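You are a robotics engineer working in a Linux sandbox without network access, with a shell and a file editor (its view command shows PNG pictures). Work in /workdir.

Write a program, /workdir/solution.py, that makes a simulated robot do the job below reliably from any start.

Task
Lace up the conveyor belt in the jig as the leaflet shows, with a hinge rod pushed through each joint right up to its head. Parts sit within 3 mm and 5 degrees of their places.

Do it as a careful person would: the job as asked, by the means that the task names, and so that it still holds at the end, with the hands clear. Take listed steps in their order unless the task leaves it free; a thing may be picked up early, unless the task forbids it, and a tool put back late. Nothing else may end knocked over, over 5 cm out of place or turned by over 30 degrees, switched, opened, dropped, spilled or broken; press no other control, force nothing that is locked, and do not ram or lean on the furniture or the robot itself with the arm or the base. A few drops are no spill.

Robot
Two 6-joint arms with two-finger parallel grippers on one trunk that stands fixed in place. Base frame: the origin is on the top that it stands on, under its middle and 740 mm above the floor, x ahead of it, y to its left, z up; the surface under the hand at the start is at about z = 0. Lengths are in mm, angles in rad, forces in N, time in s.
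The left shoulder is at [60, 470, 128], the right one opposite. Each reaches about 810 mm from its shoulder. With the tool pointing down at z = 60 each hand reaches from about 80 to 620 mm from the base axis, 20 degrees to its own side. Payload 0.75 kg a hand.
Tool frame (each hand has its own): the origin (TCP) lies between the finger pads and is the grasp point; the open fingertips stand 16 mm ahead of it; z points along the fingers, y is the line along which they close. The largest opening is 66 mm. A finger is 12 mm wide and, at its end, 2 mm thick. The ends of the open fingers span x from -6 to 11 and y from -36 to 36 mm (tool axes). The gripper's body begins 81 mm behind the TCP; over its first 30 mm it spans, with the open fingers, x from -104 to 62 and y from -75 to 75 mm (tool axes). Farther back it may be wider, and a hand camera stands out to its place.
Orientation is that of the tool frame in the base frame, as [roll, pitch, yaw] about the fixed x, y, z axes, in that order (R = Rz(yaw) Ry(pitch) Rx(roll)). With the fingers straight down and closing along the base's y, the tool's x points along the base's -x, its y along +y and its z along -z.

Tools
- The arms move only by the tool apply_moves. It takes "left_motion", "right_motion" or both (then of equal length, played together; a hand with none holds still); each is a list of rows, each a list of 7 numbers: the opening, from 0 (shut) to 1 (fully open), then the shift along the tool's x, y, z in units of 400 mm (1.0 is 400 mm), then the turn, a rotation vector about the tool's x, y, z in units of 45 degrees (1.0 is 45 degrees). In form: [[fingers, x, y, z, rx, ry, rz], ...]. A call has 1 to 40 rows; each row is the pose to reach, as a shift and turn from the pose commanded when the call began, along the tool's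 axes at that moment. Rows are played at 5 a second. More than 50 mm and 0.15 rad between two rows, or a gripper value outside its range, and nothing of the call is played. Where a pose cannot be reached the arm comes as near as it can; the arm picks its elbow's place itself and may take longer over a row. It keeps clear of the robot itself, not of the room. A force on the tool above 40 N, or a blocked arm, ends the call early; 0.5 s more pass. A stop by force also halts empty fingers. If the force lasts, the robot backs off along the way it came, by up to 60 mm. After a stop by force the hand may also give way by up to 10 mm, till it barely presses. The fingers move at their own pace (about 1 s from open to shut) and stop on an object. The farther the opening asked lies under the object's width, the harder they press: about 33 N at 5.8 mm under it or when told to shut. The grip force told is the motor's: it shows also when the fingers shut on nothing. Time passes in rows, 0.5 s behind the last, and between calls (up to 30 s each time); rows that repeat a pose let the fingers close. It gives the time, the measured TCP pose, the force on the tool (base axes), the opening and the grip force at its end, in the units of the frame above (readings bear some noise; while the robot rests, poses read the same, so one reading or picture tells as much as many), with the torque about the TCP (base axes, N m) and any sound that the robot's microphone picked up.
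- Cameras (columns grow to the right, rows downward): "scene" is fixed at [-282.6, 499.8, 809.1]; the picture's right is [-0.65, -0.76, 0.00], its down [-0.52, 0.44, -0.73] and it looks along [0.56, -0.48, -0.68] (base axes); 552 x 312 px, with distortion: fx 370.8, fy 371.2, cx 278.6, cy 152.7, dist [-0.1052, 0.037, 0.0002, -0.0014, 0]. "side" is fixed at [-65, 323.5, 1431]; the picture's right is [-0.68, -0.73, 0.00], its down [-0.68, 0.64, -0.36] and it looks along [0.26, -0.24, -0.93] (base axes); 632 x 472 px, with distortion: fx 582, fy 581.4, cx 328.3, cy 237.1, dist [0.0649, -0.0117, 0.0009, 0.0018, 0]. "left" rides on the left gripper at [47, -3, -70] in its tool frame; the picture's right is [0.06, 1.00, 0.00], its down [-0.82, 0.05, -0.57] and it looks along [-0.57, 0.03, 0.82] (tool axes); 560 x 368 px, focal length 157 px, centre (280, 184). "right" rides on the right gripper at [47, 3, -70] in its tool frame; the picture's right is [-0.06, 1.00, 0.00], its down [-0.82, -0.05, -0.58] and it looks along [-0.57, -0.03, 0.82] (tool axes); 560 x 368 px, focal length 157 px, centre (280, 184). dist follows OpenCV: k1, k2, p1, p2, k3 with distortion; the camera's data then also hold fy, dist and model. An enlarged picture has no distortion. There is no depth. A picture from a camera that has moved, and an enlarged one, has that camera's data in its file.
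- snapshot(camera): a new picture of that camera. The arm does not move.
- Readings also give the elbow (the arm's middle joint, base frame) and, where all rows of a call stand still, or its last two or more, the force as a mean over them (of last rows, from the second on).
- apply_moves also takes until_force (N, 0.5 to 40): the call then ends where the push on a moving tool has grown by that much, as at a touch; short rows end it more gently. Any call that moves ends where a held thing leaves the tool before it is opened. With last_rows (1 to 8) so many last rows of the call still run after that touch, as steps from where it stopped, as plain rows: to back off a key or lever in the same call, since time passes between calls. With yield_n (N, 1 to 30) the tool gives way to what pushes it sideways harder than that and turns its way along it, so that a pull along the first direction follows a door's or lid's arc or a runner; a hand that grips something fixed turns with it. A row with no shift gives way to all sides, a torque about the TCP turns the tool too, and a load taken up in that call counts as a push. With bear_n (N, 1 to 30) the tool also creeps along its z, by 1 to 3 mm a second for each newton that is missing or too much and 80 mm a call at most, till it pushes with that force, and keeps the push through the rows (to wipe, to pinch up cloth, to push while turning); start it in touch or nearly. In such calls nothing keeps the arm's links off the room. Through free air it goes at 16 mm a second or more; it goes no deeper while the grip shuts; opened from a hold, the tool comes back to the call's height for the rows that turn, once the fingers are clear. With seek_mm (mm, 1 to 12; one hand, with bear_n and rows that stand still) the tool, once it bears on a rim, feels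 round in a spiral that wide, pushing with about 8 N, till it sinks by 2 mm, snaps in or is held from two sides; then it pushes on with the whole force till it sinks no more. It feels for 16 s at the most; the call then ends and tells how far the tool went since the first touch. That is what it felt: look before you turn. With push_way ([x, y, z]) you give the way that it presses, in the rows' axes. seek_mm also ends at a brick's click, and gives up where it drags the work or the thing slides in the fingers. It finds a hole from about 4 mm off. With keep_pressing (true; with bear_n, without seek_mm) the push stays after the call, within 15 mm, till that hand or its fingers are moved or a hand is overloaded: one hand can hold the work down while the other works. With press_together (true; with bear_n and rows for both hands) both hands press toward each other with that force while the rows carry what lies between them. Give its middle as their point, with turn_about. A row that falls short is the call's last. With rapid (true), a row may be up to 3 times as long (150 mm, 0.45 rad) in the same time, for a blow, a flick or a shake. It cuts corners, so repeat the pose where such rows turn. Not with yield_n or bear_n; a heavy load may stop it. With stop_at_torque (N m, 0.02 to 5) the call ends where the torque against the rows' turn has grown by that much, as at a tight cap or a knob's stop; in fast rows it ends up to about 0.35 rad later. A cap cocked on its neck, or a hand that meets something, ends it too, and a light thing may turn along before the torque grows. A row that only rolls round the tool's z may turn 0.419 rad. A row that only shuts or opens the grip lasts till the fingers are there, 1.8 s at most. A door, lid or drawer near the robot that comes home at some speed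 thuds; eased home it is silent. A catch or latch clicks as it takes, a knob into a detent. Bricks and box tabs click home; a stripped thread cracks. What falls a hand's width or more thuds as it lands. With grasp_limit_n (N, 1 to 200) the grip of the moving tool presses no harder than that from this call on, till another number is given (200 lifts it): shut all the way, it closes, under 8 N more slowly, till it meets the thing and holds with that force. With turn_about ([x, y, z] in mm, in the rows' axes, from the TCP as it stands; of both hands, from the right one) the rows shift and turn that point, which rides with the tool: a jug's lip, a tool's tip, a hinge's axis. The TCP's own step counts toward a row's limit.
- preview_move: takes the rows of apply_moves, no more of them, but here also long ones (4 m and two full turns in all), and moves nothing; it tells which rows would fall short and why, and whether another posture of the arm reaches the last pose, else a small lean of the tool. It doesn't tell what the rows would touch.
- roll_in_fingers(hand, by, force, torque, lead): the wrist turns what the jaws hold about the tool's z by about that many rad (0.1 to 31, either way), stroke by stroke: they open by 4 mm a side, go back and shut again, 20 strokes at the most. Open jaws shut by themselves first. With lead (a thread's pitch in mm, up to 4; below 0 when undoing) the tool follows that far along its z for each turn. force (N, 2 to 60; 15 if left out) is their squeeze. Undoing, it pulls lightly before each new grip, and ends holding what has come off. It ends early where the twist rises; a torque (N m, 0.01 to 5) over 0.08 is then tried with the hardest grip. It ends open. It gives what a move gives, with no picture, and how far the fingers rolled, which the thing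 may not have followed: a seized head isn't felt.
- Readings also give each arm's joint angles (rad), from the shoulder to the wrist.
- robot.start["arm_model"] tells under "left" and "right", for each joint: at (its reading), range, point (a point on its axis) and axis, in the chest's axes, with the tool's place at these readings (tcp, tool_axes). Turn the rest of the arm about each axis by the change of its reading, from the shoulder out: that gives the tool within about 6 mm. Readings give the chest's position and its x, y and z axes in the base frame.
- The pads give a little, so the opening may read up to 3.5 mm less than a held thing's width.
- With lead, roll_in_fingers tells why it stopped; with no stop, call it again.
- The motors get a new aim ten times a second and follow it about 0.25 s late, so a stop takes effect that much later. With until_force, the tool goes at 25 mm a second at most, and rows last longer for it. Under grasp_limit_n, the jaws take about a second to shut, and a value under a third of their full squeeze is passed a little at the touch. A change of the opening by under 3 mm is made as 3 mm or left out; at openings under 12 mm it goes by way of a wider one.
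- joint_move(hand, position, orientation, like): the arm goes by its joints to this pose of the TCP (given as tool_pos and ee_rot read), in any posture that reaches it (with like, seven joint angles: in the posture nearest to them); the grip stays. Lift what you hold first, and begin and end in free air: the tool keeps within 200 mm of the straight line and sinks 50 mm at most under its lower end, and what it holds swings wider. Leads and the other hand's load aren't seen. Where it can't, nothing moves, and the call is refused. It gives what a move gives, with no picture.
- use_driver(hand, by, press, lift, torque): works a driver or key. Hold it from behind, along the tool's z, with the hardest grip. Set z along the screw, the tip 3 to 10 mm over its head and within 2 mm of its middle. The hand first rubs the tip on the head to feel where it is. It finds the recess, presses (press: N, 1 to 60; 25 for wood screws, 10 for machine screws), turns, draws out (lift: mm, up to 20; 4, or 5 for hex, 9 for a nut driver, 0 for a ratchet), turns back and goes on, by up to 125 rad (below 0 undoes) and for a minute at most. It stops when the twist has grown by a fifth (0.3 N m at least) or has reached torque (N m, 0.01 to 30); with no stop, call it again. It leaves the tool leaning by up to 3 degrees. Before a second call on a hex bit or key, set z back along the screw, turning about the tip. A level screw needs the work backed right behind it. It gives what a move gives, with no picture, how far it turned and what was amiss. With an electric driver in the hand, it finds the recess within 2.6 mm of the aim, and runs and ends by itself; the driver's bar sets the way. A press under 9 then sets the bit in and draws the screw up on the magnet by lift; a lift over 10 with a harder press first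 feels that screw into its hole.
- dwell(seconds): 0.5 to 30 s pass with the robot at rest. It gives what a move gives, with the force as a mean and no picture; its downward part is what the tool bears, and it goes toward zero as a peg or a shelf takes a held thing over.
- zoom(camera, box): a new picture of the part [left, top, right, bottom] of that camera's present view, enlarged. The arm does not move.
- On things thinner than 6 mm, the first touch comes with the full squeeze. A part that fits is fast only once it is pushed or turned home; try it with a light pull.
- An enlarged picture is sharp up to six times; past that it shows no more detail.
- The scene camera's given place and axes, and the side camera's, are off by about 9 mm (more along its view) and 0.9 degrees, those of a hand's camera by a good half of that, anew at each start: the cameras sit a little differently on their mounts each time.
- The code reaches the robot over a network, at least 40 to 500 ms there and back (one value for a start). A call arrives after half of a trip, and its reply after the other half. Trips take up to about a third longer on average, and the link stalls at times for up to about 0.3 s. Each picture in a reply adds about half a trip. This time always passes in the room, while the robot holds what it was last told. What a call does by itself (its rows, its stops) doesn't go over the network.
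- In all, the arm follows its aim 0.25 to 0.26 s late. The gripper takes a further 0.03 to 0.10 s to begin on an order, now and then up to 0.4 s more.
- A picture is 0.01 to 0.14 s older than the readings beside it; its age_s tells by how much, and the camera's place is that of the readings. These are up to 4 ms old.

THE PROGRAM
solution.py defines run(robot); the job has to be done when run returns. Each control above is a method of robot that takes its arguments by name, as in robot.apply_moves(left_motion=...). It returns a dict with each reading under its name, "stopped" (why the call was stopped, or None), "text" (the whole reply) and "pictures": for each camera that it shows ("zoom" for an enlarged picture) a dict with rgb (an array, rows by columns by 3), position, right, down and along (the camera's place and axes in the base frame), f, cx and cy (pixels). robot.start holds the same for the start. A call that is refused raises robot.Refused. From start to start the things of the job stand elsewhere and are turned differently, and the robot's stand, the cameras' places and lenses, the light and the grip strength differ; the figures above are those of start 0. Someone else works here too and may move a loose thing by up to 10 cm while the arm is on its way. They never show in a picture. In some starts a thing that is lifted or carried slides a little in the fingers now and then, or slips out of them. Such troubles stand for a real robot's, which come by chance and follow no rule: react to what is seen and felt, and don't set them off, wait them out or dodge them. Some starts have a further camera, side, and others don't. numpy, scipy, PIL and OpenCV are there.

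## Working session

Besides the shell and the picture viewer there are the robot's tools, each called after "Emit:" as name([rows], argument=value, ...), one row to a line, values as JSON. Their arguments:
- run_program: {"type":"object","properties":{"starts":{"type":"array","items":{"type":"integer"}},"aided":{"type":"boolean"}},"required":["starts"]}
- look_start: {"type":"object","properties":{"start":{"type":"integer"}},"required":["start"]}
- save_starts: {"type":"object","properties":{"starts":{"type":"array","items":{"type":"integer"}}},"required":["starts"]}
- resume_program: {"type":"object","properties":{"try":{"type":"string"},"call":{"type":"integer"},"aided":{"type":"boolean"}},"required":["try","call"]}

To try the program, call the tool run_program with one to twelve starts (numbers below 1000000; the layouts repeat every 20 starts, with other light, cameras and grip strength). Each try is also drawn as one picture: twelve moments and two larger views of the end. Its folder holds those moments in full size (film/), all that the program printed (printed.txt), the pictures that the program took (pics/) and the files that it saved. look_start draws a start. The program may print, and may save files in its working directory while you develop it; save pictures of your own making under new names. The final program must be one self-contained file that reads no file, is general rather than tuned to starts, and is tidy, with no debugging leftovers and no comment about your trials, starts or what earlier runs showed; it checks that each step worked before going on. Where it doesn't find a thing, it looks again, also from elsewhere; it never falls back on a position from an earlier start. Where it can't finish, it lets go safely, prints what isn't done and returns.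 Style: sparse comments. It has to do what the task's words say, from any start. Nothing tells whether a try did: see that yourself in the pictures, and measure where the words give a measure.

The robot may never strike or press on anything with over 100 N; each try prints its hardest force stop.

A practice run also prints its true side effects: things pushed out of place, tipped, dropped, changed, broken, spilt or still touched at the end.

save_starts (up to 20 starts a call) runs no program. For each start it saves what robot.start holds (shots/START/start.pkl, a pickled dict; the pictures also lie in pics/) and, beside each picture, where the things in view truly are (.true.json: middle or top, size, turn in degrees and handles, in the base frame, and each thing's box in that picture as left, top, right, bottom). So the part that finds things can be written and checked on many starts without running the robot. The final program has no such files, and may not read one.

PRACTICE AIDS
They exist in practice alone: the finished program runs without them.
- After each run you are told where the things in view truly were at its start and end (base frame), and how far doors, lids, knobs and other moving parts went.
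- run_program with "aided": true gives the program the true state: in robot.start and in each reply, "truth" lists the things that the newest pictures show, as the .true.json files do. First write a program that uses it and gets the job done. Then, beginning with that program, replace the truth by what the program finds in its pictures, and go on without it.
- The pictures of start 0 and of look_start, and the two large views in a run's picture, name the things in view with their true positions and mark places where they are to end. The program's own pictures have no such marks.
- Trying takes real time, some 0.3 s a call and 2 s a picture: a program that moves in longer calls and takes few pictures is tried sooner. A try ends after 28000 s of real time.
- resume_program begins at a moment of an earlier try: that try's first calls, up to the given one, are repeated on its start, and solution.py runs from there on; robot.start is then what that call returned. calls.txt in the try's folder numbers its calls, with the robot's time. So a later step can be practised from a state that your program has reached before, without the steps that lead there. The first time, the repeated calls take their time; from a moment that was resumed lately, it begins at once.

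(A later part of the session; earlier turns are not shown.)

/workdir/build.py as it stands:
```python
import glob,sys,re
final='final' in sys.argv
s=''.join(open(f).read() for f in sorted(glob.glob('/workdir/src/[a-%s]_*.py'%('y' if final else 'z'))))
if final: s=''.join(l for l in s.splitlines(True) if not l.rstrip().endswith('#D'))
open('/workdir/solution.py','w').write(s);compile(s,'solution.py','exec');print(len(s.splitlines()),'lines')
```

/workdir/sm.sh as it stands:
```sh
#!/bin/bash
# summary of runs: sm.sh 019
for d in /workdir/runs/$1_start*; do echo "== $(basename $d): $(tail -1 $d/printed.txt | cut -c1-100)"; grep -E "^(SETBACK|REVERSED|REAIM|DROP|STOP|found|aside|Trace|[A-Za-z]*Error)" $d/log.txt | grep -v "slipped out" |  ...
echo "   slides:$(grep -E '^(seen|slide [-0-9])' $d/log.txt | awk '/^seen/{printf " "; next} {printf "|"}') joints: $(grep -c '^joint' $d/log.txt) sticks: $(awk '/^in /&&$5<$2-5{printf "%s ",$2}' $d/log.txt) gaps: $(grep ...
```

```bash
cd /workdir && ./sm.sh 030 | cut -c1-170; grep -B7 "no longer" runs/030_start8[67]/log.txt | cut -c24-260; grep -B22 "did not come" runs/030_start89/log.txt | cut -c1-200
```

```text
== 030_start85: The belt is laced.
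   slides: | | | | | joints: 13 sticks:  gaps: L 0.1 L 0.1 L 0.2 L 0.2 L 0.1 0.2 0.2 0.2 0.2 0.3  stretch -0.1
== 030_start86: The belt is laced.
      2 SETBACK advance (3,) the part is no longer where it was 
   slides: | | | | | joints: 13 sticks:  gaps: L -0.3 L 0.2 L 0.3 L 0.3 L 0.1 0.2 0.5 -0.1 0.4 0.3  stretch 2.1
== 030_start87: The belt is laced.
      1 SETBACK advance (1,) the part is no longer where it was 
   slides: | | | | | joints: 13 sticks:  gaps: L 0.0 L 0.0 L 0.0 L 0.0 L 0.3 -0.0 -0.1 0.5 0.5 0.1  stretch -0.6
== 030_start88: The belt is laced.
   slides: | | | | | joints: 13 sticks:  gaps: L -0.1 L -0.1 L -0.1 L 0.2 L 0.0 -0.1 0.0 -0.1 0.2 -0.0  stretch 2.5
== 030_start89: The belt is laced.
      1 STOP 101 stopped in row 5 (left hand): the held thing left the tool; the commanded pose is now the m
      1 found flat[100. 144.   4.  -0.  -1. -64.]
      1 SETBACK advance (6,) the hand did not come down on the part 
   slides: | | | | | joints: 14 sticks:  gaps: L -0.2 L 0.1 L 0.2 L 0.6 L 0.0 -0.1 0.1 0.5 0.4 0.1  stretch 0.7
== 030_start90: The belt is laced.
   slides: | | | | | joints: 13 sticks: 100  gaps: L -0.0 L 0.2 L -0.1 L -0.0 L -0.2 0.2 0.3 1.4 -0.1 0.6 -0.1  stretch 1.6
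== 030_start91: The belt is laced.
      1 STOP 91 stopped in row 5 (left hand): the held thing left the tool; the commanded pose is now the me
      1 found flight[318. 172.   1.  -1.  -0.   3.]
   slides: | | | | | joints: 13 sticks:  gaps: L 0.2 L 0.2 L 0.2 L 0.2 L 0.1 0.3 0.3 0.7 0.1 0.1  stretch 1.8
== 030_start92: The belt is laced.
   slides: | | | | | joints: 16 sticks:  gaps: L 0.2 L -0.0 L 0.2 L 0.1 L 0.1 0.1 0.1 0.2 0.4 0.4  stretch -0.9
== 030_start93: The belt is laced.
   slides: | | | | | joints: 13 sticks:  gaps: L -0.0 L -0.1 L 0.0 L 0.1 L -0.1 -0.2 -0.0 0.4 0.2 0.2  stretch 0.7
== 030_start94: The belt is laced.
   slides: | | | | | joints: 13 sticks:  gaps: L -0.1 L 0.1 L 0.2 L 0.1 L 0.1 -0.1 -0.0 0.0 0.2 0.0  stretch 1.5
t-  [25] call 82 r flat:0.93/71/s1.4 flight1:0.94/27/s0.7 end0:0.91/9/s1.2
t-head -0.3 y 1.5 -0.088
t-gap -0.34061472506910917
t-grip left [ 98. 163.   0.  -0.  -0.  -5.] [9.5, 15] cost 0
t-route [0.3]
t-route [65.2]
t-  [26] call 85 l flat:0.04/9/s1.1 flat*:0.00/1/s2.4 flat*:0.89/79/s1.1
t:SETBACK advance (3,) the part is no longer where it was 
t-grip left [ 72. 221.  -0.  -0.  -0.  -5.] [9.5, 15] cost 9
t-route [89.2]
t-  [27] call 88 l flat:0.04/8/s2.7 flat*:0.57/87/s9.3 flat*:1.00/76/s0.6
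t:SETBACK advance (3,) the part is no longer where it was 

t-  [7] call 16 l flat:0.98/83/s0.9 flight:0.87/46/s1.2 flat:0.89/41/s0.6 end0:0.87/16/s1.5 flight*:0.99/87/s2.3
t-route [31.]
t-  [8] call 18 l end0:0.88/74/s0.7 flight:0.85/120/s1.1 flat:0.94/87/s1.0 flat:0.89/49/s1.3 flat:0.86/33/s0.4 rod:1.00/33/s1.1
t-map rod[ 211. -418.   76.]0 rod[ 312. -444.   76.]0 rod[ 279. -435.   76.]0 rod[ 245. -426.   76.]0 end[457.   1.  -0.]0 flat[125.  99. 118.]-60 rod[ 176. -409.   76.]0 flight[245. 409.  40.]60 flat[306. 222.  16.]-39 flat[400. 172.  -
t-grip left [ 245.  409.   -0.   -0.    0. -140.] [9.5, 15] cost 0
t-route [33.]
t-  [9] call 21 l flat:0.98/88/s1.0 flight*:0.99/87/s2.2
t:SETBACK advance (1,) the part is no longer where it was 
hold 0.92 n 315 [ 0.   0.  -0.1  0.  -0.1 -0. ] w 17.5
  [57] call 187 l flat2:0.89/125/s1.0
hover [-29.   -2.5  21.5   0.7  -0.2  -0.3]
hold 0.92 n 308 [-0.  0.  0.  0. -0.  0.] w 17.5
  [58] call 189 l flat2:0.80/93/s0.3
hold 0.92 n 306 [-0.  0. -0.  0. -0.  0.] w 17.5
  [59] call 191 l flat2:0.83/111/s0.6
seen [-26.5  -1.4   3.    0.    0.   -0.3]
slide 2.0 [-15.5  -1.2   1.1  -0.3  -0.2  -0.7]
slide on [-7.5 -1.1  0.1 -0.1  0.1 -0.4]
slide home [ 0.8 -1.1  0.5  0.1 -0.2 -0.4]
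route [38.4]
  [60] call 198 l flat3:0.88/79/s0.6 flat2:1.00/16/s0.7 flight1:1.00/13/s0.4 flat:1.00/91/s0.9
joint 3 [-0.4 -0.2 -0.2]
grip left [551. 150.  -0.  -0.   0. -36.] [47.5, 24] cost 13
route [-11.8   0.3]
  [61] call 203 l flight:0.96/161/s1.0
  [62] call 205 l flight:0.90/255/s1.6
  [63] call 208 l flight:0.90/278/s0.7
pick err [ 2.4 -1.5 -2.1] [551.8 150.    0.   -0.1  -0.1 144.3]
  [64] call 211 l flight:0.88/271/s0.5
pick err [ 2.2  0.6 -3.7] [551.8 150.    0.   -0.1  -0.1 144.3]
SETBACK advance (6,) the hand did not come down on the part 
```

```bash
cd /workdir && cp -r src src_bak5 && python build.py final && grep -n "#" solution.py | cut -c1-150; echo; grep -n '"""' solution.py | cut -c1-160 | head -80; sed -n '/def place_module/,/def expect_in_place/p;/def feed_rod/,/def add_rod/p;/def attempt/,$p' solution.py
```

```text
1542 lines
27:# ---------------------------------------------------------------- geometry
109:# ---------------------------------------------------------------- shapes, as lists of convex parts
184:BORE = flat(-PITCH / 2, -HALF_LENGTH, THICK / 2, np.pi / 2)  # the mouth of a module's free hinge, with x along it
187:# ---------------------------------------------------------------- pictures
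419:# ---------------------------------------------------------------- the map
510:    # ------------------------------------------------------------ room
550:    # ------------------------------------------------------------ measuring
648:    # ------------------------------------------------------------ finding
783:# ---------------------------------------------------------------- the arms
972:# ---------------------------------------------------------------- the job
1003:    # ------------------------------------------------------------ getting about
1035:    # ------------------------------------------------------------ looking
1140:    # ------------------------------------------------------------ modules
1349:    # ------------------------------------------------------------ rods
1479:    # ------------------------------------------------------------ the whole

1:"""Laces a modular conveyor belt in its jig, guided by the two hand cameras.
5:"""
80:    """Covariance from standard deviations: three of position, three of rotation."""
85:    """Tool pose with the fingertips' middle at x, y, z. The camera trails the heading; lean tips the wrist back."""
153:    """Least distance from points to a stack of upright cylinders, each given by its radius and top."""
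160:    """Least distance from points to a box; below zero inside it."""
166:    """Least distance from points to the robot's mast and to the arms' feet."""
193:    """One hand picture. Poses named M are those of a thing in the camera's frame."""
229:        """Pixels of a square grid on a level plane; M is the base frame in the camera's."""
235:        """The head and the tip of a rod that lies along the x axis of M, or None. Both ends have to show."""
259:        """Points on the visible silhouette: in the thing's frame, with their outward normals in the picture."""
286:        """Where a dark hole lies in the blue face through the origin of M, as y and z; or None."""
303:        """Whether a rod enters the bore at M: the mouth is filled, and nothing white lies on the belt beyond it."""
311:        """How far a rod's ivory head stands off the blue face at the bore M, and how far aside; or None."""
323:        """How far along each normal the thing's edge lies; NaN where none is found."""
350:    """Moves a pose M so that its outline meets the picture's edges, held back by a prior M0 with covariance S."""
389:    """The fingers' silhouette edges in the tool's frame, like View.outline."""
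404:    """The camera's pose in the tool's frame, from where it sees the open fingers."""
433:    """The pose of a module that is rolled about its length and touches the ground."""
450:        """A flat module is given room for a fin until it has been seen to have none."""
455:    """A Kalman filter over the things' poses and the errors of the arms' joint readings."""
468:        """Sets a thing's pose; beside another thing, it shares that one's error."""
513:        """Boxes that stand on the table and cover what lies on it, each with the base frame in its own."""
529:        """Room before the leaflet and the wall. Their places are only known roughly, so it counts for less."""
542:        """How far points have to be lifted to pass over everything."""
563:        """What may hide the outline of a thing at T, or has its colour."""
600:        """Takes the mouth of a module's bore as a measurement across the line of sight."""
621:        """Turns a rod end for end in the map if its outline fits clearly better so."""
631:        """The share of a thing's points that lie in the picture and not behind the fingers."""
651:        """Template search over places near T, in the picture as laid flat on the plane of the thing."""
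677:        """Takes a thing at T into the map if the picture bears it out."""
694:        """The nearest blue patch that nothing in the map explains: its pixels, place and area."""
733:        """The kind and pose of a module near a level guess, which may lean, stand on edge or lie on its back."""
790:    """A step did not work out; it may be tried again."""
826:        """The tool's true pose, as far as the pictures have shown it."""
837:        """How far a pose is from the arm's limits and from the robot's own body, roughly in mm."""
845:        """Poses from A to B, turning the way round that the last joint allows."""
882:        """Moves through true poses. The commands lead by the joints' friction lag and allow for their sag."""
892:        """Rows count from the commanded pose, which only an absolute move makes known exactly."""
907:        """A picture; enlarged about a point in the tool's frame if one is given."""
929:        """Shuts the fingers on a thing that lies at T; the width tells whether they have it."""
945:        """Measures where the held thing sits in the hand; it may have slid or swung in the fingers."""
987:    """Tool pose in a module's frame, astride the near knuckle at y and leaning outward by so many degrees."""
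993:    """A cost that grows steeply as margins run out."""
1006:        """Goes to a pose low over whatever lies between, turning where there is room."""
1064:        """Takes the open hand to one viewpoint after another."""
1091:        """Looks round a place for a part that fell or vanished there."""
1122:        """Comes down on a thing in steps, with a look after each."""
1147:        """Ways to take a module, each with its cost; costs gives that of the grip itself, for an arm."""
1159:        """A grip that serves in the jig as well; failing that, one with which the module can be laid out better."""
1192:        """Slides the held module out from the jig, under whose rim it may lie."""
1203:        """Sets the held module on the plate and slides it along the fence into mesh."""
1243:        """How far joint k stands open at its wider end; infinite if it is out of mesh."""
1248:        """Tool pose whose shut fingers touch the back of a last module at T, once it has moved on by x."""
1264:        """Pushes the last module, which stands so far short of T, a little past there."""
1271:        """Checks the joints that have no rod yet, and pushes them shut from behind if they gape."""
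1291:        """The hinges have play, which adds up along the belt; a belt that has crept out is pushed together."""
1301:        """Lays the held module on a free spot of the table, as nearly upright as the hand allows."""
1356:        """Where the held rod's tip is, in the frame of bore k."""
1387:        """Steers the held rod's tip into the bore, watching both through the slit between the fingers."""
1420:        """Feeds the held rod in as far as the fingers can go, wiggling it where it sticks."""
1448:        """Pushes the rod home with shut fingers until its head is seen to touch the belt."""
1482:        """Does the leaflet's first steps, as far as they are not done or have come undone."""
1490:        """Later steps may have jogged the belt, so it is pushed together and each head is checked again."""
1499:        """Gets the hands clear after a setback. A part is laid down once its grip has failed too often."""
    def place_module(self, arm, k):
        """Sets the held module on the plate and slides it along the fence into mesh."""
        world, module, last = self.world, arm.held, self.member(k - 1)

        def at(x, y, z):
            return self.slot(k) @ shift(x, y, z) @ inv(arm.hold)

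        def offset():
            return (inv(self.slot(k)) @ arm.tool() @ arm.hold)[:3, 3]

        self.travel(arm, at(-28, -4, 29))
        views = [self.look(arm)]
        for x, y, z, pace in ((-31, -3, 6, 8), (-25, -0.5, 3, 3)):
            arm.move(at(x, y, z), pace=pace)
            views.append(self.look(arm))
        if last.seen not in views:
            self.world.loosen(last, spread((4, 4, 0.3), (0, 0, 0.03)))
            raise Setback("the end of the belt cannot be made out")
        y = 2.0
        for wiggle in (-2.5, 3, -4, 4.5, 0):
            arm.move(at(-20, y, 1), at(-10, y, 0), pace=2.5, learn=0)
            y = min(y, offset()[1] + 0.7)
            arm.move(at(-4, y, 0), pace=2.5, learn=0)
            if offset()[0] > -13:
                break
            y = np.clip(offset()[1] + wiggle, -5, 5)
            arm.move(at(-26, y - 2, 2), pace=4, learn=0)
        else:
            raise Setback("the knuckles did not mesh")
        arm.move(at(3, y, 0), pace=2.5, learn=0)
        arm.release(32)
        module.slot, module.fallen, self.belt[k] = k, False, module
        world.things.append(module)
        self.expect_in_place(k)
        arm.move(shift(-1, 0, 20) @ arm.tool(), pace=8, learn=0.3)

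    def expect_in_place(self, k):
    def feed_rod(self, arm, k):
        """Feeds the held rod in as far as the fingers can go, wiggling it where it sticks."""
        def depth():
            return self.tip(arm, k)[0]

        at, rod = partial(self.tip_at, arm, k), arm.held
        try:
            for x in (x for x in (24, 43, 62, 81, 100, 117) if x > depth() + 6):
                for y, z in ((0, 0), (1, 1.5), (-1.5, 0.5), (2.5, 0.5), (0, -1.5), (0, 2.5)):
                    arm.move(at(x, y, z + 0.017 * x), pace=5, learn=0)
                    if depth() > x - 5:
                        break
                    arm.move(at(depth() - 6), pace=4, learn=0)
                else:
                    raise Setback("the rod did not go in")
        except Setback:
            if not arm.dropped():
                arm.move(at(-25), pace=6, learn=0)
            else:
                self.world.put(rod, self.bore(k) @ shift(depth() - ROD_LENGTH), spread((6, 1, 3), (0.001, 0.025, 0.01)))
                self.world.things.append(rod)
                rod.fallen = False
                arm.release(26)
            raise
        arm.release(26)
        self.member(k - 1).pinned = True
        arm.move(shift(z=25) @ arm.tool(), pace=8, learn=0.3)

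    def seat_rod(self, arm, k):
        """Pushes the rod home with shut fingers until its head is seen to touch the belt."""
        def behind(gap, z=0.0):
            return self.bore(k) @ fingers_at(-HEAD - 5 - gap, aside, z - 2, 0, 0.17)

        for press, allowed in ((5, 0.8), (8, 1.0), (5, 1.0), (11, 1.3), (5, 1.3), (None, 1.6)):
            for member in self.belt.values():
                self.world.loosen(member, spread((0.7, 0.7, 0.05), (0, 0, 0.005)))
            arm.opening = 0
            self.travel(arm, self.bore(k) @ fingers_at(25, 0, 62, 0, 0.05))
            view = self.look(arm, around=(inv(arm.tool()) @ self.bore(k))[:3, 3], scale=2.2)
            gap, aside = view.head(inv(self.world.camera(view)) @ self.bore(k)) or (np.inf, 0)
            if gap < allowed:
                return
            if press is None:
                raise Setback("the rod is not seen to be in up to its head")
            gap = gap if gap < 12 else 42
            arm.move(behind(gap + 22, 62), behind(gap + 22, 3), pace=12)
            for back in (gap + 13, gap + 5, 3, -press):
                arm.move(behind(back), pace=4, learn=0.7 * (back > gap + 3))
            arm.move(behind(10), behind(10, 35), pace=7, learn=0)

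    def add_rod(self, k):
    def attempt(self, action, *args):
        for tries in range(14):
            try:
                if tries:
                    self.recover()
                action(*args)
                return True
            except (Setback, self.robot.Refused, ValueError) as trouble:
                print(f"Setback: {trouble}")
        return False

    def leave(self):
        self.recover(patience=0)
        for arm in self.arms.values():
            arm.opening = OPEN
            self.park(arm)


def run(robot):
    job = Job(robot)
    laced = job.attempt(job.survey) and all(job.attempt(job.advance, count + 1) for count in range(len(LEAFLET)))
    checked = laced and job.attempt(job.finish)
    clear = job.attempt(job.leave)
    missing = [f"{what} {k}" for what, k in LEAFLET if (what, k) not in job.done]
    missing += [name for name, done in (("the last check", checked), ("clearing the hands", clear)) if not done]
    print("Not done: " + ", ".join(missing) if missing else "The belt is laced.")
```

Emit:
run_program(starts=[100,101,102,103,104,105,106,107,108,109])

```text
start 100: the program ran to its end; ended at 570 s after 364 calls; force stops 0; side effects: none; picture: runs/031_start100/film.png
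truly, at the start (base frame, mm): flight module middle [263.0, 316.0, 26.0], turned 25.0 degrees; hinge rod middle [349.0, -331.0, 25.0], turned -29.0 degrees; flat belt module middle [153.0, 104.0, 8.0], turned 46.0 degrees; hinge rod middle [381.0, -349.0, 25.0], turned 151.0 degrees; flat belt module middle [325.0, 160.0, 8.0], turned -77.0 degrees; hinge rod middle [412.0, -366.0, 25.0], turned 151.0 degrees; flight module middle [500.0, 170.0, 26.0], turned -92.0 degrees; hinge rod middle [442.0, -383.0, 25.0], turned 151.0 degrees; flat belt module middle [421.0, 208.0, 8.0], turned -93.0 degrees; hinge rod middle [473.0, -400.0, 25.0], turned 151.0 degrees; rod rack middle [411.0, -366.0, 13.0], turned -119.0 degrees; probe chart middle [634.0, -905.0, 133.0], turned -90.0 degrees; family tray lid middle [355.0, 745.0, 14.0], turned 0.0 degrees
truly, at the end (base frame, mm): flight module middle [418.0, -44.0, 54.0], turned -90.0 degrees; hinge rod middle [361.0, -47.0, 35.0], turned 0.0 degrees; flat belt module middle [380.0, -44.0, 36.0], turned 90.0 degrees; hinge rod middle [323.0, -47.0, 35.0], turned -180.0 degrees; flat belt module middle [342.0, -44.0, 36.0], turned -90.0 degrees; hinge rod middle [285.0, -47.0, 35.0], turned 180.0 degrees; flight module middle [304.0, -44.0, 54.0], turned -90.0 degrees; hinge rod middle [436.0, -48.0, 36.0], turned -180.0 degrees; flat belt module middle [266.0, -44.0, 36.0], turned -91.0 degrees; hinge rod middle [399.0, -47.0, 35.0], turned -180.0 degrees; rod rack middle [410.0, -366.0, 13.0], turned -119.0 degrees; family tray lid middle [355.0, 745.0, 14.0], turned 0.0 degrees
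The belt is laced.

start 101: the program ran to its end; ended at 583 s after 353 calls; force stops 0; side effects: none; picture: runs/031_start101/film.png
truly, at the start (base frame, mm): flight module middle [295.0, 432.0, 26.0], turned -147.0 degrees; hinge rod middle [256.0, -262.0, 25.0], turned -11.0 degrees; flat belt module middle [175.0, 269.0, 8.0], turned 101.0 degrees; hinge rod middle [292.0, -269.0, 25.0], turned 169.0 degrees; flat belt module middle [267.0, 202.0, 8.0], turned -97.0 degrees; hinge rod middle [326.0, -275.0, 25.0], turned 169.0 degrees; flight module middle [450.0, 296.0, 26.0], turned 87.0 degrees; hinge rod middle [361.0, -282.0, 25.0], turned 169.0 degrees; flat belt module middle [357.0, 231.0, 8.0], turned -90.0 degrees; hinge rod middle [395.0, -288.0, 25.0], turned 169.0 degrees; rod rack middle [326.0, -276.0, 13.0], turned -101.0 degrees; probe chart middle [584.0, -855.0, 133.0], turned -90.0 degrees; leaflet middle [568.0, -78.0, 133.0], turned -92.0 degrees
truly, at the end (base frame, mm): flight module middle [368.0, 6.0, 54.0], turned 90.0 degrees; hinge rod middle [311.0, 3.0, 35.0], turned 0.0 degrees; flat belt module middle [330.0, 6.0, 36.0], turned 90.0 degrees; hinge rod middle [274.0, 3.0, 35.0], turned 180.0 degrees; flat belt module middle [293.0, 6.0, 36.0], turned -90.0 degrees; hinge rod middle [235.0, 3.0, 35.0], turned 180.0 degrees; flight module middle [255.0, 6.0, 54.0], turned 90.0 degrees; hinge rod middle [349.0, 3.0, 35.0], turned -180.0 degrees; flat belt module middle [217.0, 6.0, 36.0], turned -90.0 degrees; hinge rod middle [387.0, 2.0, 36.0], turned 180.0 degrees; rod rack middle [324.0, -276.0, 13.0], turned -101.0 degrees
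The belt is laced.

start 102: the program ran to its end; ended at 649 s after 356 calls; force stops 0; side effects: none; picture: runs/031_start102/film.png
truly, at the start (base frame, mm): flight module middle [332.0, 437.0, 26.0], turned 32.0 degrees; hinge rod middle [264.0, -263.0, 25.0], turned -11.0 degrees; flat belt module middle [108.0, 170.0, 8.0], turned 134.0 degrees; hinge rod middle [299.0, -270.0, 25.0], turned 169.0 degrees; flat belt module middle [273.0, 232.0, 8.0], turned -76.0 degrees; hinge rod middle [334.0, -277.0, 25.0], turned 169.0 degrees; flight module middle [500.0, 220.0, 26.0], turned -92.0 degrees; hinge rod middle [368.0, -284.0, 25.0], turned 169.0 degrees; flat belt module middle [393.0, 234.0, 8.0], turned -65.0 degrees; hinge rod middle [402.0, -290.0, 25.0], turned 169.0 degrees; rod rack middle [333.0, -277.0, 13.0], turned -101.0 degrees
truly, at the end (base frame, mm): flight module middle [418.0, 6.0, 54.0], turned 90.0 degrees; hinge rod middle [285.0, 3.0, 35.0], turned 0.0 degrees; flat belt module middle [380.0, 6.0, 36.0], turned -90.0 degrees; hinge rod middle [324.0, 3.0, 35.0], turned -180.0 degrees; flat belt module middle [343.0, 6.0, 36.0], turned -90.0 degrees; hinge rod middle [361.0, 2.0, 35.0], turned -180.0 degrees; flight module middle [305.0, 6.0, 54.0], turned -90.0 degrees; hinge rod middle [399.0, 3.0, 35.0], turned -180.0 degrees; flat belt module middle [267.0, 6.0, 36.0], turned -90.0 degrees; hinge rod middle [436.0, 2.0, 36.0], turned -180.0 degrees; rod rack middle [329.0, -278.0, 13.0], turned -102.0 degrees
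The belt is laced.

start 103: the program ran to its end; ended at 629 s after 376 calls; force stops 0; side effects: none; picture: runs/031_start103/film.png
truly, at the start (base frame, mm): flight module middle [350.0, 436.0, 26.0], turned -27.0 degrees; hinge rod middle [219.0, -227.0, 25.0], turned 11.0 degrees; flat belt module middle [176.0, -65.0, 8.0], turned 179.0 degrees; hinge rod middle [255.0, -219.0, 25.0], turned -169.0 degrees; flat belt module middle [319.0, 283.0, 8.0], turned -68.0 degrees; hinge rod middle [289.0, -213.0, 25.0], turned -169.0 degrees; flight module middle [508.0, 324.0, 26.0], turned -173.0 degrees; hinge rod middle [324.0, -206.0, 25.0], turned -169.0 degrees; flat belt module middle [41.0, 224.0, 8.0], turned -173.0 degrees; hinge rod middle [358.0, -199.0, 25.0], turned -169.0 degrees; rod rack middle [289.0, -213.0, 13.0], turned -79.0 degrees; probe chart middle [534.0, -805.0, 133.0], turned -90.0 degrees
truly, at the end (base frame, mm): flight module middle [318.0, 56.0, 54.0], turned 90.0 degrees; hinge rod middle [223.0, 53.0, 35.0], turned 0.0 degrees; flat belt module middle [167.0, 56.0, 36.0], turned 89.0 degrees; hinge rod middle [261.0, 53.0, 35.0], turned 180.0 degrees; flat belt module middle [242.0, 56.0, 36.0], turned -90.0 degrees; hinge rod middle [185.0, 53.0, 35.0], turned 179.0 degrees; flight module middle [204.0, 56.0, 54.0], turned -91.0 degrees; hinge rod middle [336.0, 52.0, 36.0], turned 180.0 degrees; flat belt module middle [280.0, 56.0, 36.0], turned 90.0 degrees; hinge rod middle [299.0, 53.0, 35.0], turned 180.0 degrees; rod rack middle [288.0, -214.0, 13.0], turned -78.0 degrees
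The belt is laced.

start 104: the program ran to its end; ended at 609 s after 366 calls; force stops 0; side effects: none; picture: runs/031_start104/film.png
truly, at the start (base frame, mm): flight module middle [294.0, 396.0, 26.0], turned 5.0 degrees; hinge rod middle [326.0, -268.0, 25.0], turned -9.0 degrees; flat belt module middle [91.0, 56.0, 8.0], turned -87.0 degrees; hinge rod middle [362.0, -273.0, 25.0], turned 171.0 degrees; flat belt module middle [424.0, -126.0, 8.0], turned -8.0 degrees; hinge rod middle [397.0, -278.0, 25.0], turned 171.0 degrees; flight module middle [556.0, 315.0, 26.0], turned 177.0 degrees; hinge rod middle [432.0, -283.0, 25.0], turned 171.0 degrees; flat belt module middle [285.0, 256.0, 8.0], turned 167.0 degrees; hinge rod middle [466.0, -288.0, 25.0], turned 171.0 degrees; rod rack middle [396.0, -279.0, 13.0], turned -99.0 degrees
truly, at the end (base frame, mm): flight module middle [418.0, 6.0, 54.0], turned -90.0 degrees; hinge rod middle [324.0, 3.0, 35.0], turned 0.0 degrees; flat belt module middle [343.0, 6.0, 36.0], turned 90.0 degrees; hinge rod middle [361.0, 2.0, 35.0], turned -180.0 degrees; flat belt module middle [267.0, 6.0, 36.0], turned -90.0 degrees; hinge rod middle [286.0, 3.0, 35.0], turned 180.0 degrees; flight module middle [305.0, 6.0, 54.0], turned -90.0 degrees; hinge rod middle [436.0, 2.0, 36.0], turned -180.0 degrees; flat belt module middle [380.0, 6.0, 36.0], turned -90.0 degrees; hinge rod middle [399.0, 2.0, 35.0], turned -180.0 degrees; rod rack middle [397.0, -279.0, 13.0], turned -98.0 degrees
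The belt is laced.

start 105: the program ran to its end; ended at 587 s after 364 calls; force stops 0; side effects: none; picture: runs/031_start105/film.png
truly, at the start (base frame, mm): flight module middle [379.0, 362.0, 26.0], turned 3.0 degrees; hinge rod middle [288.0, -431.0, 25.0], turned 20.0 degrees; flat belt module middle [208.0, 236.0, 8.0], turned -81.0 degrees; hinge rod middle [322.0, -418.0, 25.0], turned -160.0 degrees; flat belt module middle [127.0, 51.0, 8.0], turned 83.0 degrees; hinge rod middle [355.0, -406.0, 25.0], turned -160.0 degrees; flight module middle [444.0, 225.0, 26.0], turned -88.0 degrees; hinge rod middle [388.0, -394.0, 25.0], turned -160.0 degrees; flat belt module middle [343.0, 165.0, 8.0], turned -73.0 degrees; hinge rod middle [421.0, -382.0, 25.0], turned -160.0 degrees; rod rack middle [355.0, -407.0, 13.0], turned -70.0 degrees; probe chart middle [584.0, -855.0, 133.0], turned -90.0 degrees
truly, at the end (base frame, mm): flight module middle [367.0, 6.0, 54.0], turned 89.0 degrees; hinge rod middle [310.0, 3.0, 35.0], turned -1.0 degrees; flat belt module middle [329.0, 6.0, 36.0], turned -91.0 degrees; hinge rod middle [272.0, 3.0, 35.0], turned 179.0 degrees; flat belt module middle [215.0, 6.0, 36.0], turned 89.0 degrees; hinge rod middle [233.0, 4.0, 35.0], turned 179.0 degrees; flight module middle [253.0, 6.0, 54.0], turned -91.0 degrees; hinge rod middle [386.0, 2.0, 36.0], turned 180.0 degrees; flat belt module middle [291.0, 6.0, 36.0], turned -91.0 degrees; hinge rod middle [348.0, 3.0, 35.0], turned 179.0 degrees; rod rack middle [351.0, -407.0, 13.0], turned -69.0 degrees
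The belt is laced.

start 106: the program ran to its end; ended at 643 s after 357 calls; force stops 0; side effects: none; picture: runs/031_start106/film.png
truly, at the start (base frame, mm): flight module middle [432.0, 466.0, 26.0], turned 121.0 degrees; hinge rod middle [281.0, -268.0, 25.0], turned 20.0 degrees; flat belt module middle [240.0, 263.0, 8.0], turned -89.0 degrees; hinge rod middle [315.0, -255.0, 25.0], turned -160.0 degrees; flat belt module middle [93.0, 167.0, 8.0], turned -95.0 degrees; hinge rod middle [348.0, -243.0, 25.0], turned -160.0 degrees; flight module middle [351.0, 224.0, 26.0], turned 107.0 degrees; hinge rod middle [381.0, -231.0, 25.0], turned -160.0 degrees; flat belt module middle [360.0, -76.0, 8.0], turned 173.0 degrees; hinge rod middle [414.0, -219.0, 25.0], turned -160.0 degrees; rod rack middle [347.0, -244.0, 13.0], turned -70.0 degrees; probe chart middle [634.0, -805.0, 133.0], turned -90.0 degrees
truly, at the end (base frame, mm): flight module middle [417.0, 56.0, 54.0], turned 90.0 degrees; hinge rod middle [286.0, 53.0, 35.0], turned 0.0 degrees; flat belt module middle [342.0, 56.0, 36.0], turned -90.0 degrees; hinge rod middle [323.0, 53.0, 35.0], turned 180.0 degrees; flat belt module middle [380.0, 56.0, 36.0], turned -90.0 degrees; hinge rod middle [361.0, 53.0, 35.0], turned -180.0 degrees; flight module middle [304.0, 56.0, 54.0], turned 90.0 degrees; hinge rod middle [399.0, 53.0, 35.0], turned 180.0 degrees; flat belt module middle [266.0, 56.0, 36.0], turned 90.0 degrees; hinge rod middle [436.0, 52.0, 36.0], turned 180.0 degrees; rod rack middle [344.0, -245.0, 13.0], turned -70.0 degrees
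The belt is laced.

start 107: the program ran to its end; ended at 603 s after 361 calls; force stops 0; side effects: none; picture: runs/031_start107/film.png
truly, at the start (base frame, mm): flight module middle [241.0, 410.0, 26.0], turned 130.0 degrees; hinge rod middle [197.0, -331.0, 25.0], turned -14.0 degrees; flat belt module middle [125.0, 100.0, 8.0], turned 29.0 degrees; hinge rod middle [232.0, -340.0, 25.0], turned 166.0 degrees; flat belt module middle [303.0, 224.0, 8.0], turned -73.0 degrees; hinge rod middle [266.0, -348.0, 25.0], turned 166.0 degrees; flight module middle [550.0, 275.0, 26.0], turned -115.0 degrees; hinge rod middle [300.0, -357.0, 25.0], turned 166.0 degrees; flat belt module middle [398.0, 175.0, 8.0], turned 90.0 degrees; hinge rod middle [334.0, -365.0, 25.0], turned 166.0 degrees; rod rack middle [265.0, -349.0, 13.0], turned -104.0 degrees
truly, at the end (base frame, mm): flight module middle [418.0, 6.0, 54.0], turned -90.0 degrees; hinge rod middle [285.0, 3.0, 35.0], turned 0.0 degrees; flat belt module middle [342.0, 6.0, 36.0], turned 90.0 degrees; hinge rod middle [324.0, 3.0, 35.0], turned 180.0 degrees; flat belt module middle [380.0, 6.0, 36.0], turned -90.0 degrees; hinge rod middle [361.0, 3.0, 35.0], turned 180.0 degrees; flight module middle [305.0, 6.0, 54.0], turned -90.0 degrees; hinge rod middle [399.0, 3.0, 35.0], turned 180.0 degrees; flat belt module middle [266.0, 6.0, 36.0], turned 89.0 degrees; hinge rod middle [436.0, 2.0, 36.0], turned -180.0 degrees; rod rack middle [265.0, -349.0, 13.0], turned -104.0 degrees
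The belt is laced.

start 108: the program ran to its end; ended at 660 s after 384 calls; force stops 0; side effects: none; picture: runs/031_start108/film.png
truly, at the start (base frame, mm): flight module middle [91.0, 248.0, 26.0], turned 4.0 degrees; hinge rod middle [213.0, -327.0, 25.0], turned 15.0 degrees; flat belt module middle [103.0, 88.0, 8.0], turned -104.0 degrees; hinge rod middle [248.0, -318.0, 25.0], turned -165.0 degrees; flat belt module middle [315.0, 148.0, 8.0], turned 91.0 degrees; hinge rod middle [282.0, -309.0, 25.0], turned -165.0 degrees; flight module middle [449.0, 216.0, 26.0], turned 130.0 degrees; hinge rod middle [316.0, -300.0, 25.0], turned -165.0 degrees; flat belt module middle [310.0, 356.0, 8.0], turned -103.0 degrees; hinge rod middle [350.0, -291.0, 25.0], turned -165.0 degrees; rod rack middle [282.0, -310.0, 13.0], turned -75.0 degrees; family tray lid middle [305.0, 745.0, 14.0], turned 0.0 degrees; leaflet middle [571.0, -104.0, 133.0], turned -95.0 degrees
truly, at the end (base frame, mm): flight module middle [367.0, -45.0, 54.0], turned -90.0 degrees; hinge rod middle [233.0, -47.0, 35.0], turned -1.0 degrees; flat belt module middle [215.0, -44.0, 36.0], turned 89.0 degrees; hinge rod middle [272.0, -47.0, 35.0], turned 179.0 degrees; flat belt module middle [329.0, -45.0, 36.0], turned 90.0 degrees; hinge rod middle [310.0, -49.0, 35.0], turned 180.0 degrees; flight module middle [253.0, -44.0, 54.0], turned 89.0 degrees; hinge rod middle [348.0, -49.0, 35.0], turned 180.0 degrees; flat belt module middle [291.0, -44.0, 36.0], turned 89.0 degrees; hinge rod middle [386.0, -48.0, 36.0], turned 180.0 degrees; rod rack middle [276.0, -311.0, 13.0], turned -76.0 degrees; family tray lid middle [305.0, 745.0, 14.0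], turned 0.0 degrees; leaflet middle [571.0, -104.0, 133.0], turned -95.0 degrees
The belt is laced.

start 109: the program ran to its end; ended at 769 s after 401 calls; force stops 0; side effects: none; picture: runs/031_start109/film.png
truly, at the start (base frame, mm): flight module middle [272.0, 400.0, 26.0], turned 144.0 degrees; hinge rod middle [153.0, -338.0, 25.0], turned 26.0 degrees; flat belt module middle [99.0, 128.0, 8.0], turned -158.0 degrees; hinge rod middle [185.0, -322.0, 25.0], turned -154.0 degrees; flat belt module middle [237.0, 179.0, 8.0], turned -94.0 degrees; hinge rod middle [217.0, -306.0, 25.0], turned -154.0 degrees; flight module middle [548.0, 154.0, 26.0], turned 55.0 degrees; hinge rod middle [248.0, -290.0, 25.0], turned -154.0 degrees; flat belt module middle [370.0, 174.0, 8.0], turned -107.0 degrees; hinge rod middle [279.0, -275.0, 25.0], turned -154.0 degrees; rod rack middle [216.0, -307.0, 13.0], turned -64.0 degrees; leaflet middle [571.0, -173.0, 133.0], turned -96.0 degrees
truly, at the end (base frame, mm): flight module middle [367.0, -44.0, 54.0], turned -90.0 degrees; hinge rod middle [235.0, -47.0, 35.0], turned -1.0 degrees; flat belt module middle [329.0, -44.0, 36.0], turned -91.0 degrees; hinge rod middle [272.0, -47.0, 35.0], turned 179.0 degrees; flat belt module middle [291.0, -44.0, 36.0], turned -91.0 degrees; hinge rod middle [310.0, -47.0, 35.0], turned 179.0 degrees; flight module middle [254.0, -44.0, 54.0], turned 89.0 degrees; hinge rod middle [348.0, -47.0, 35.0], turned 180.0 degrees; flat belt module middle [216.0, -44.0, 36.0], turned -91.0 degrees; hinge rod middle [386.0, -48.0, 36.0], turned -180.0 degrees; rod rack middle [210.0, -309.0, 13.0], turned -64.0 degrees; leaflet middle [571.0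, -173.0, 133.0], turned -96.0 degrees; family tray lid middle [305.0, 745.0, 14.0], turned 0.0 degrees
Setback: the knuckles did not mesh
Setback: the part is no longer where it was
The belt is laced.
```

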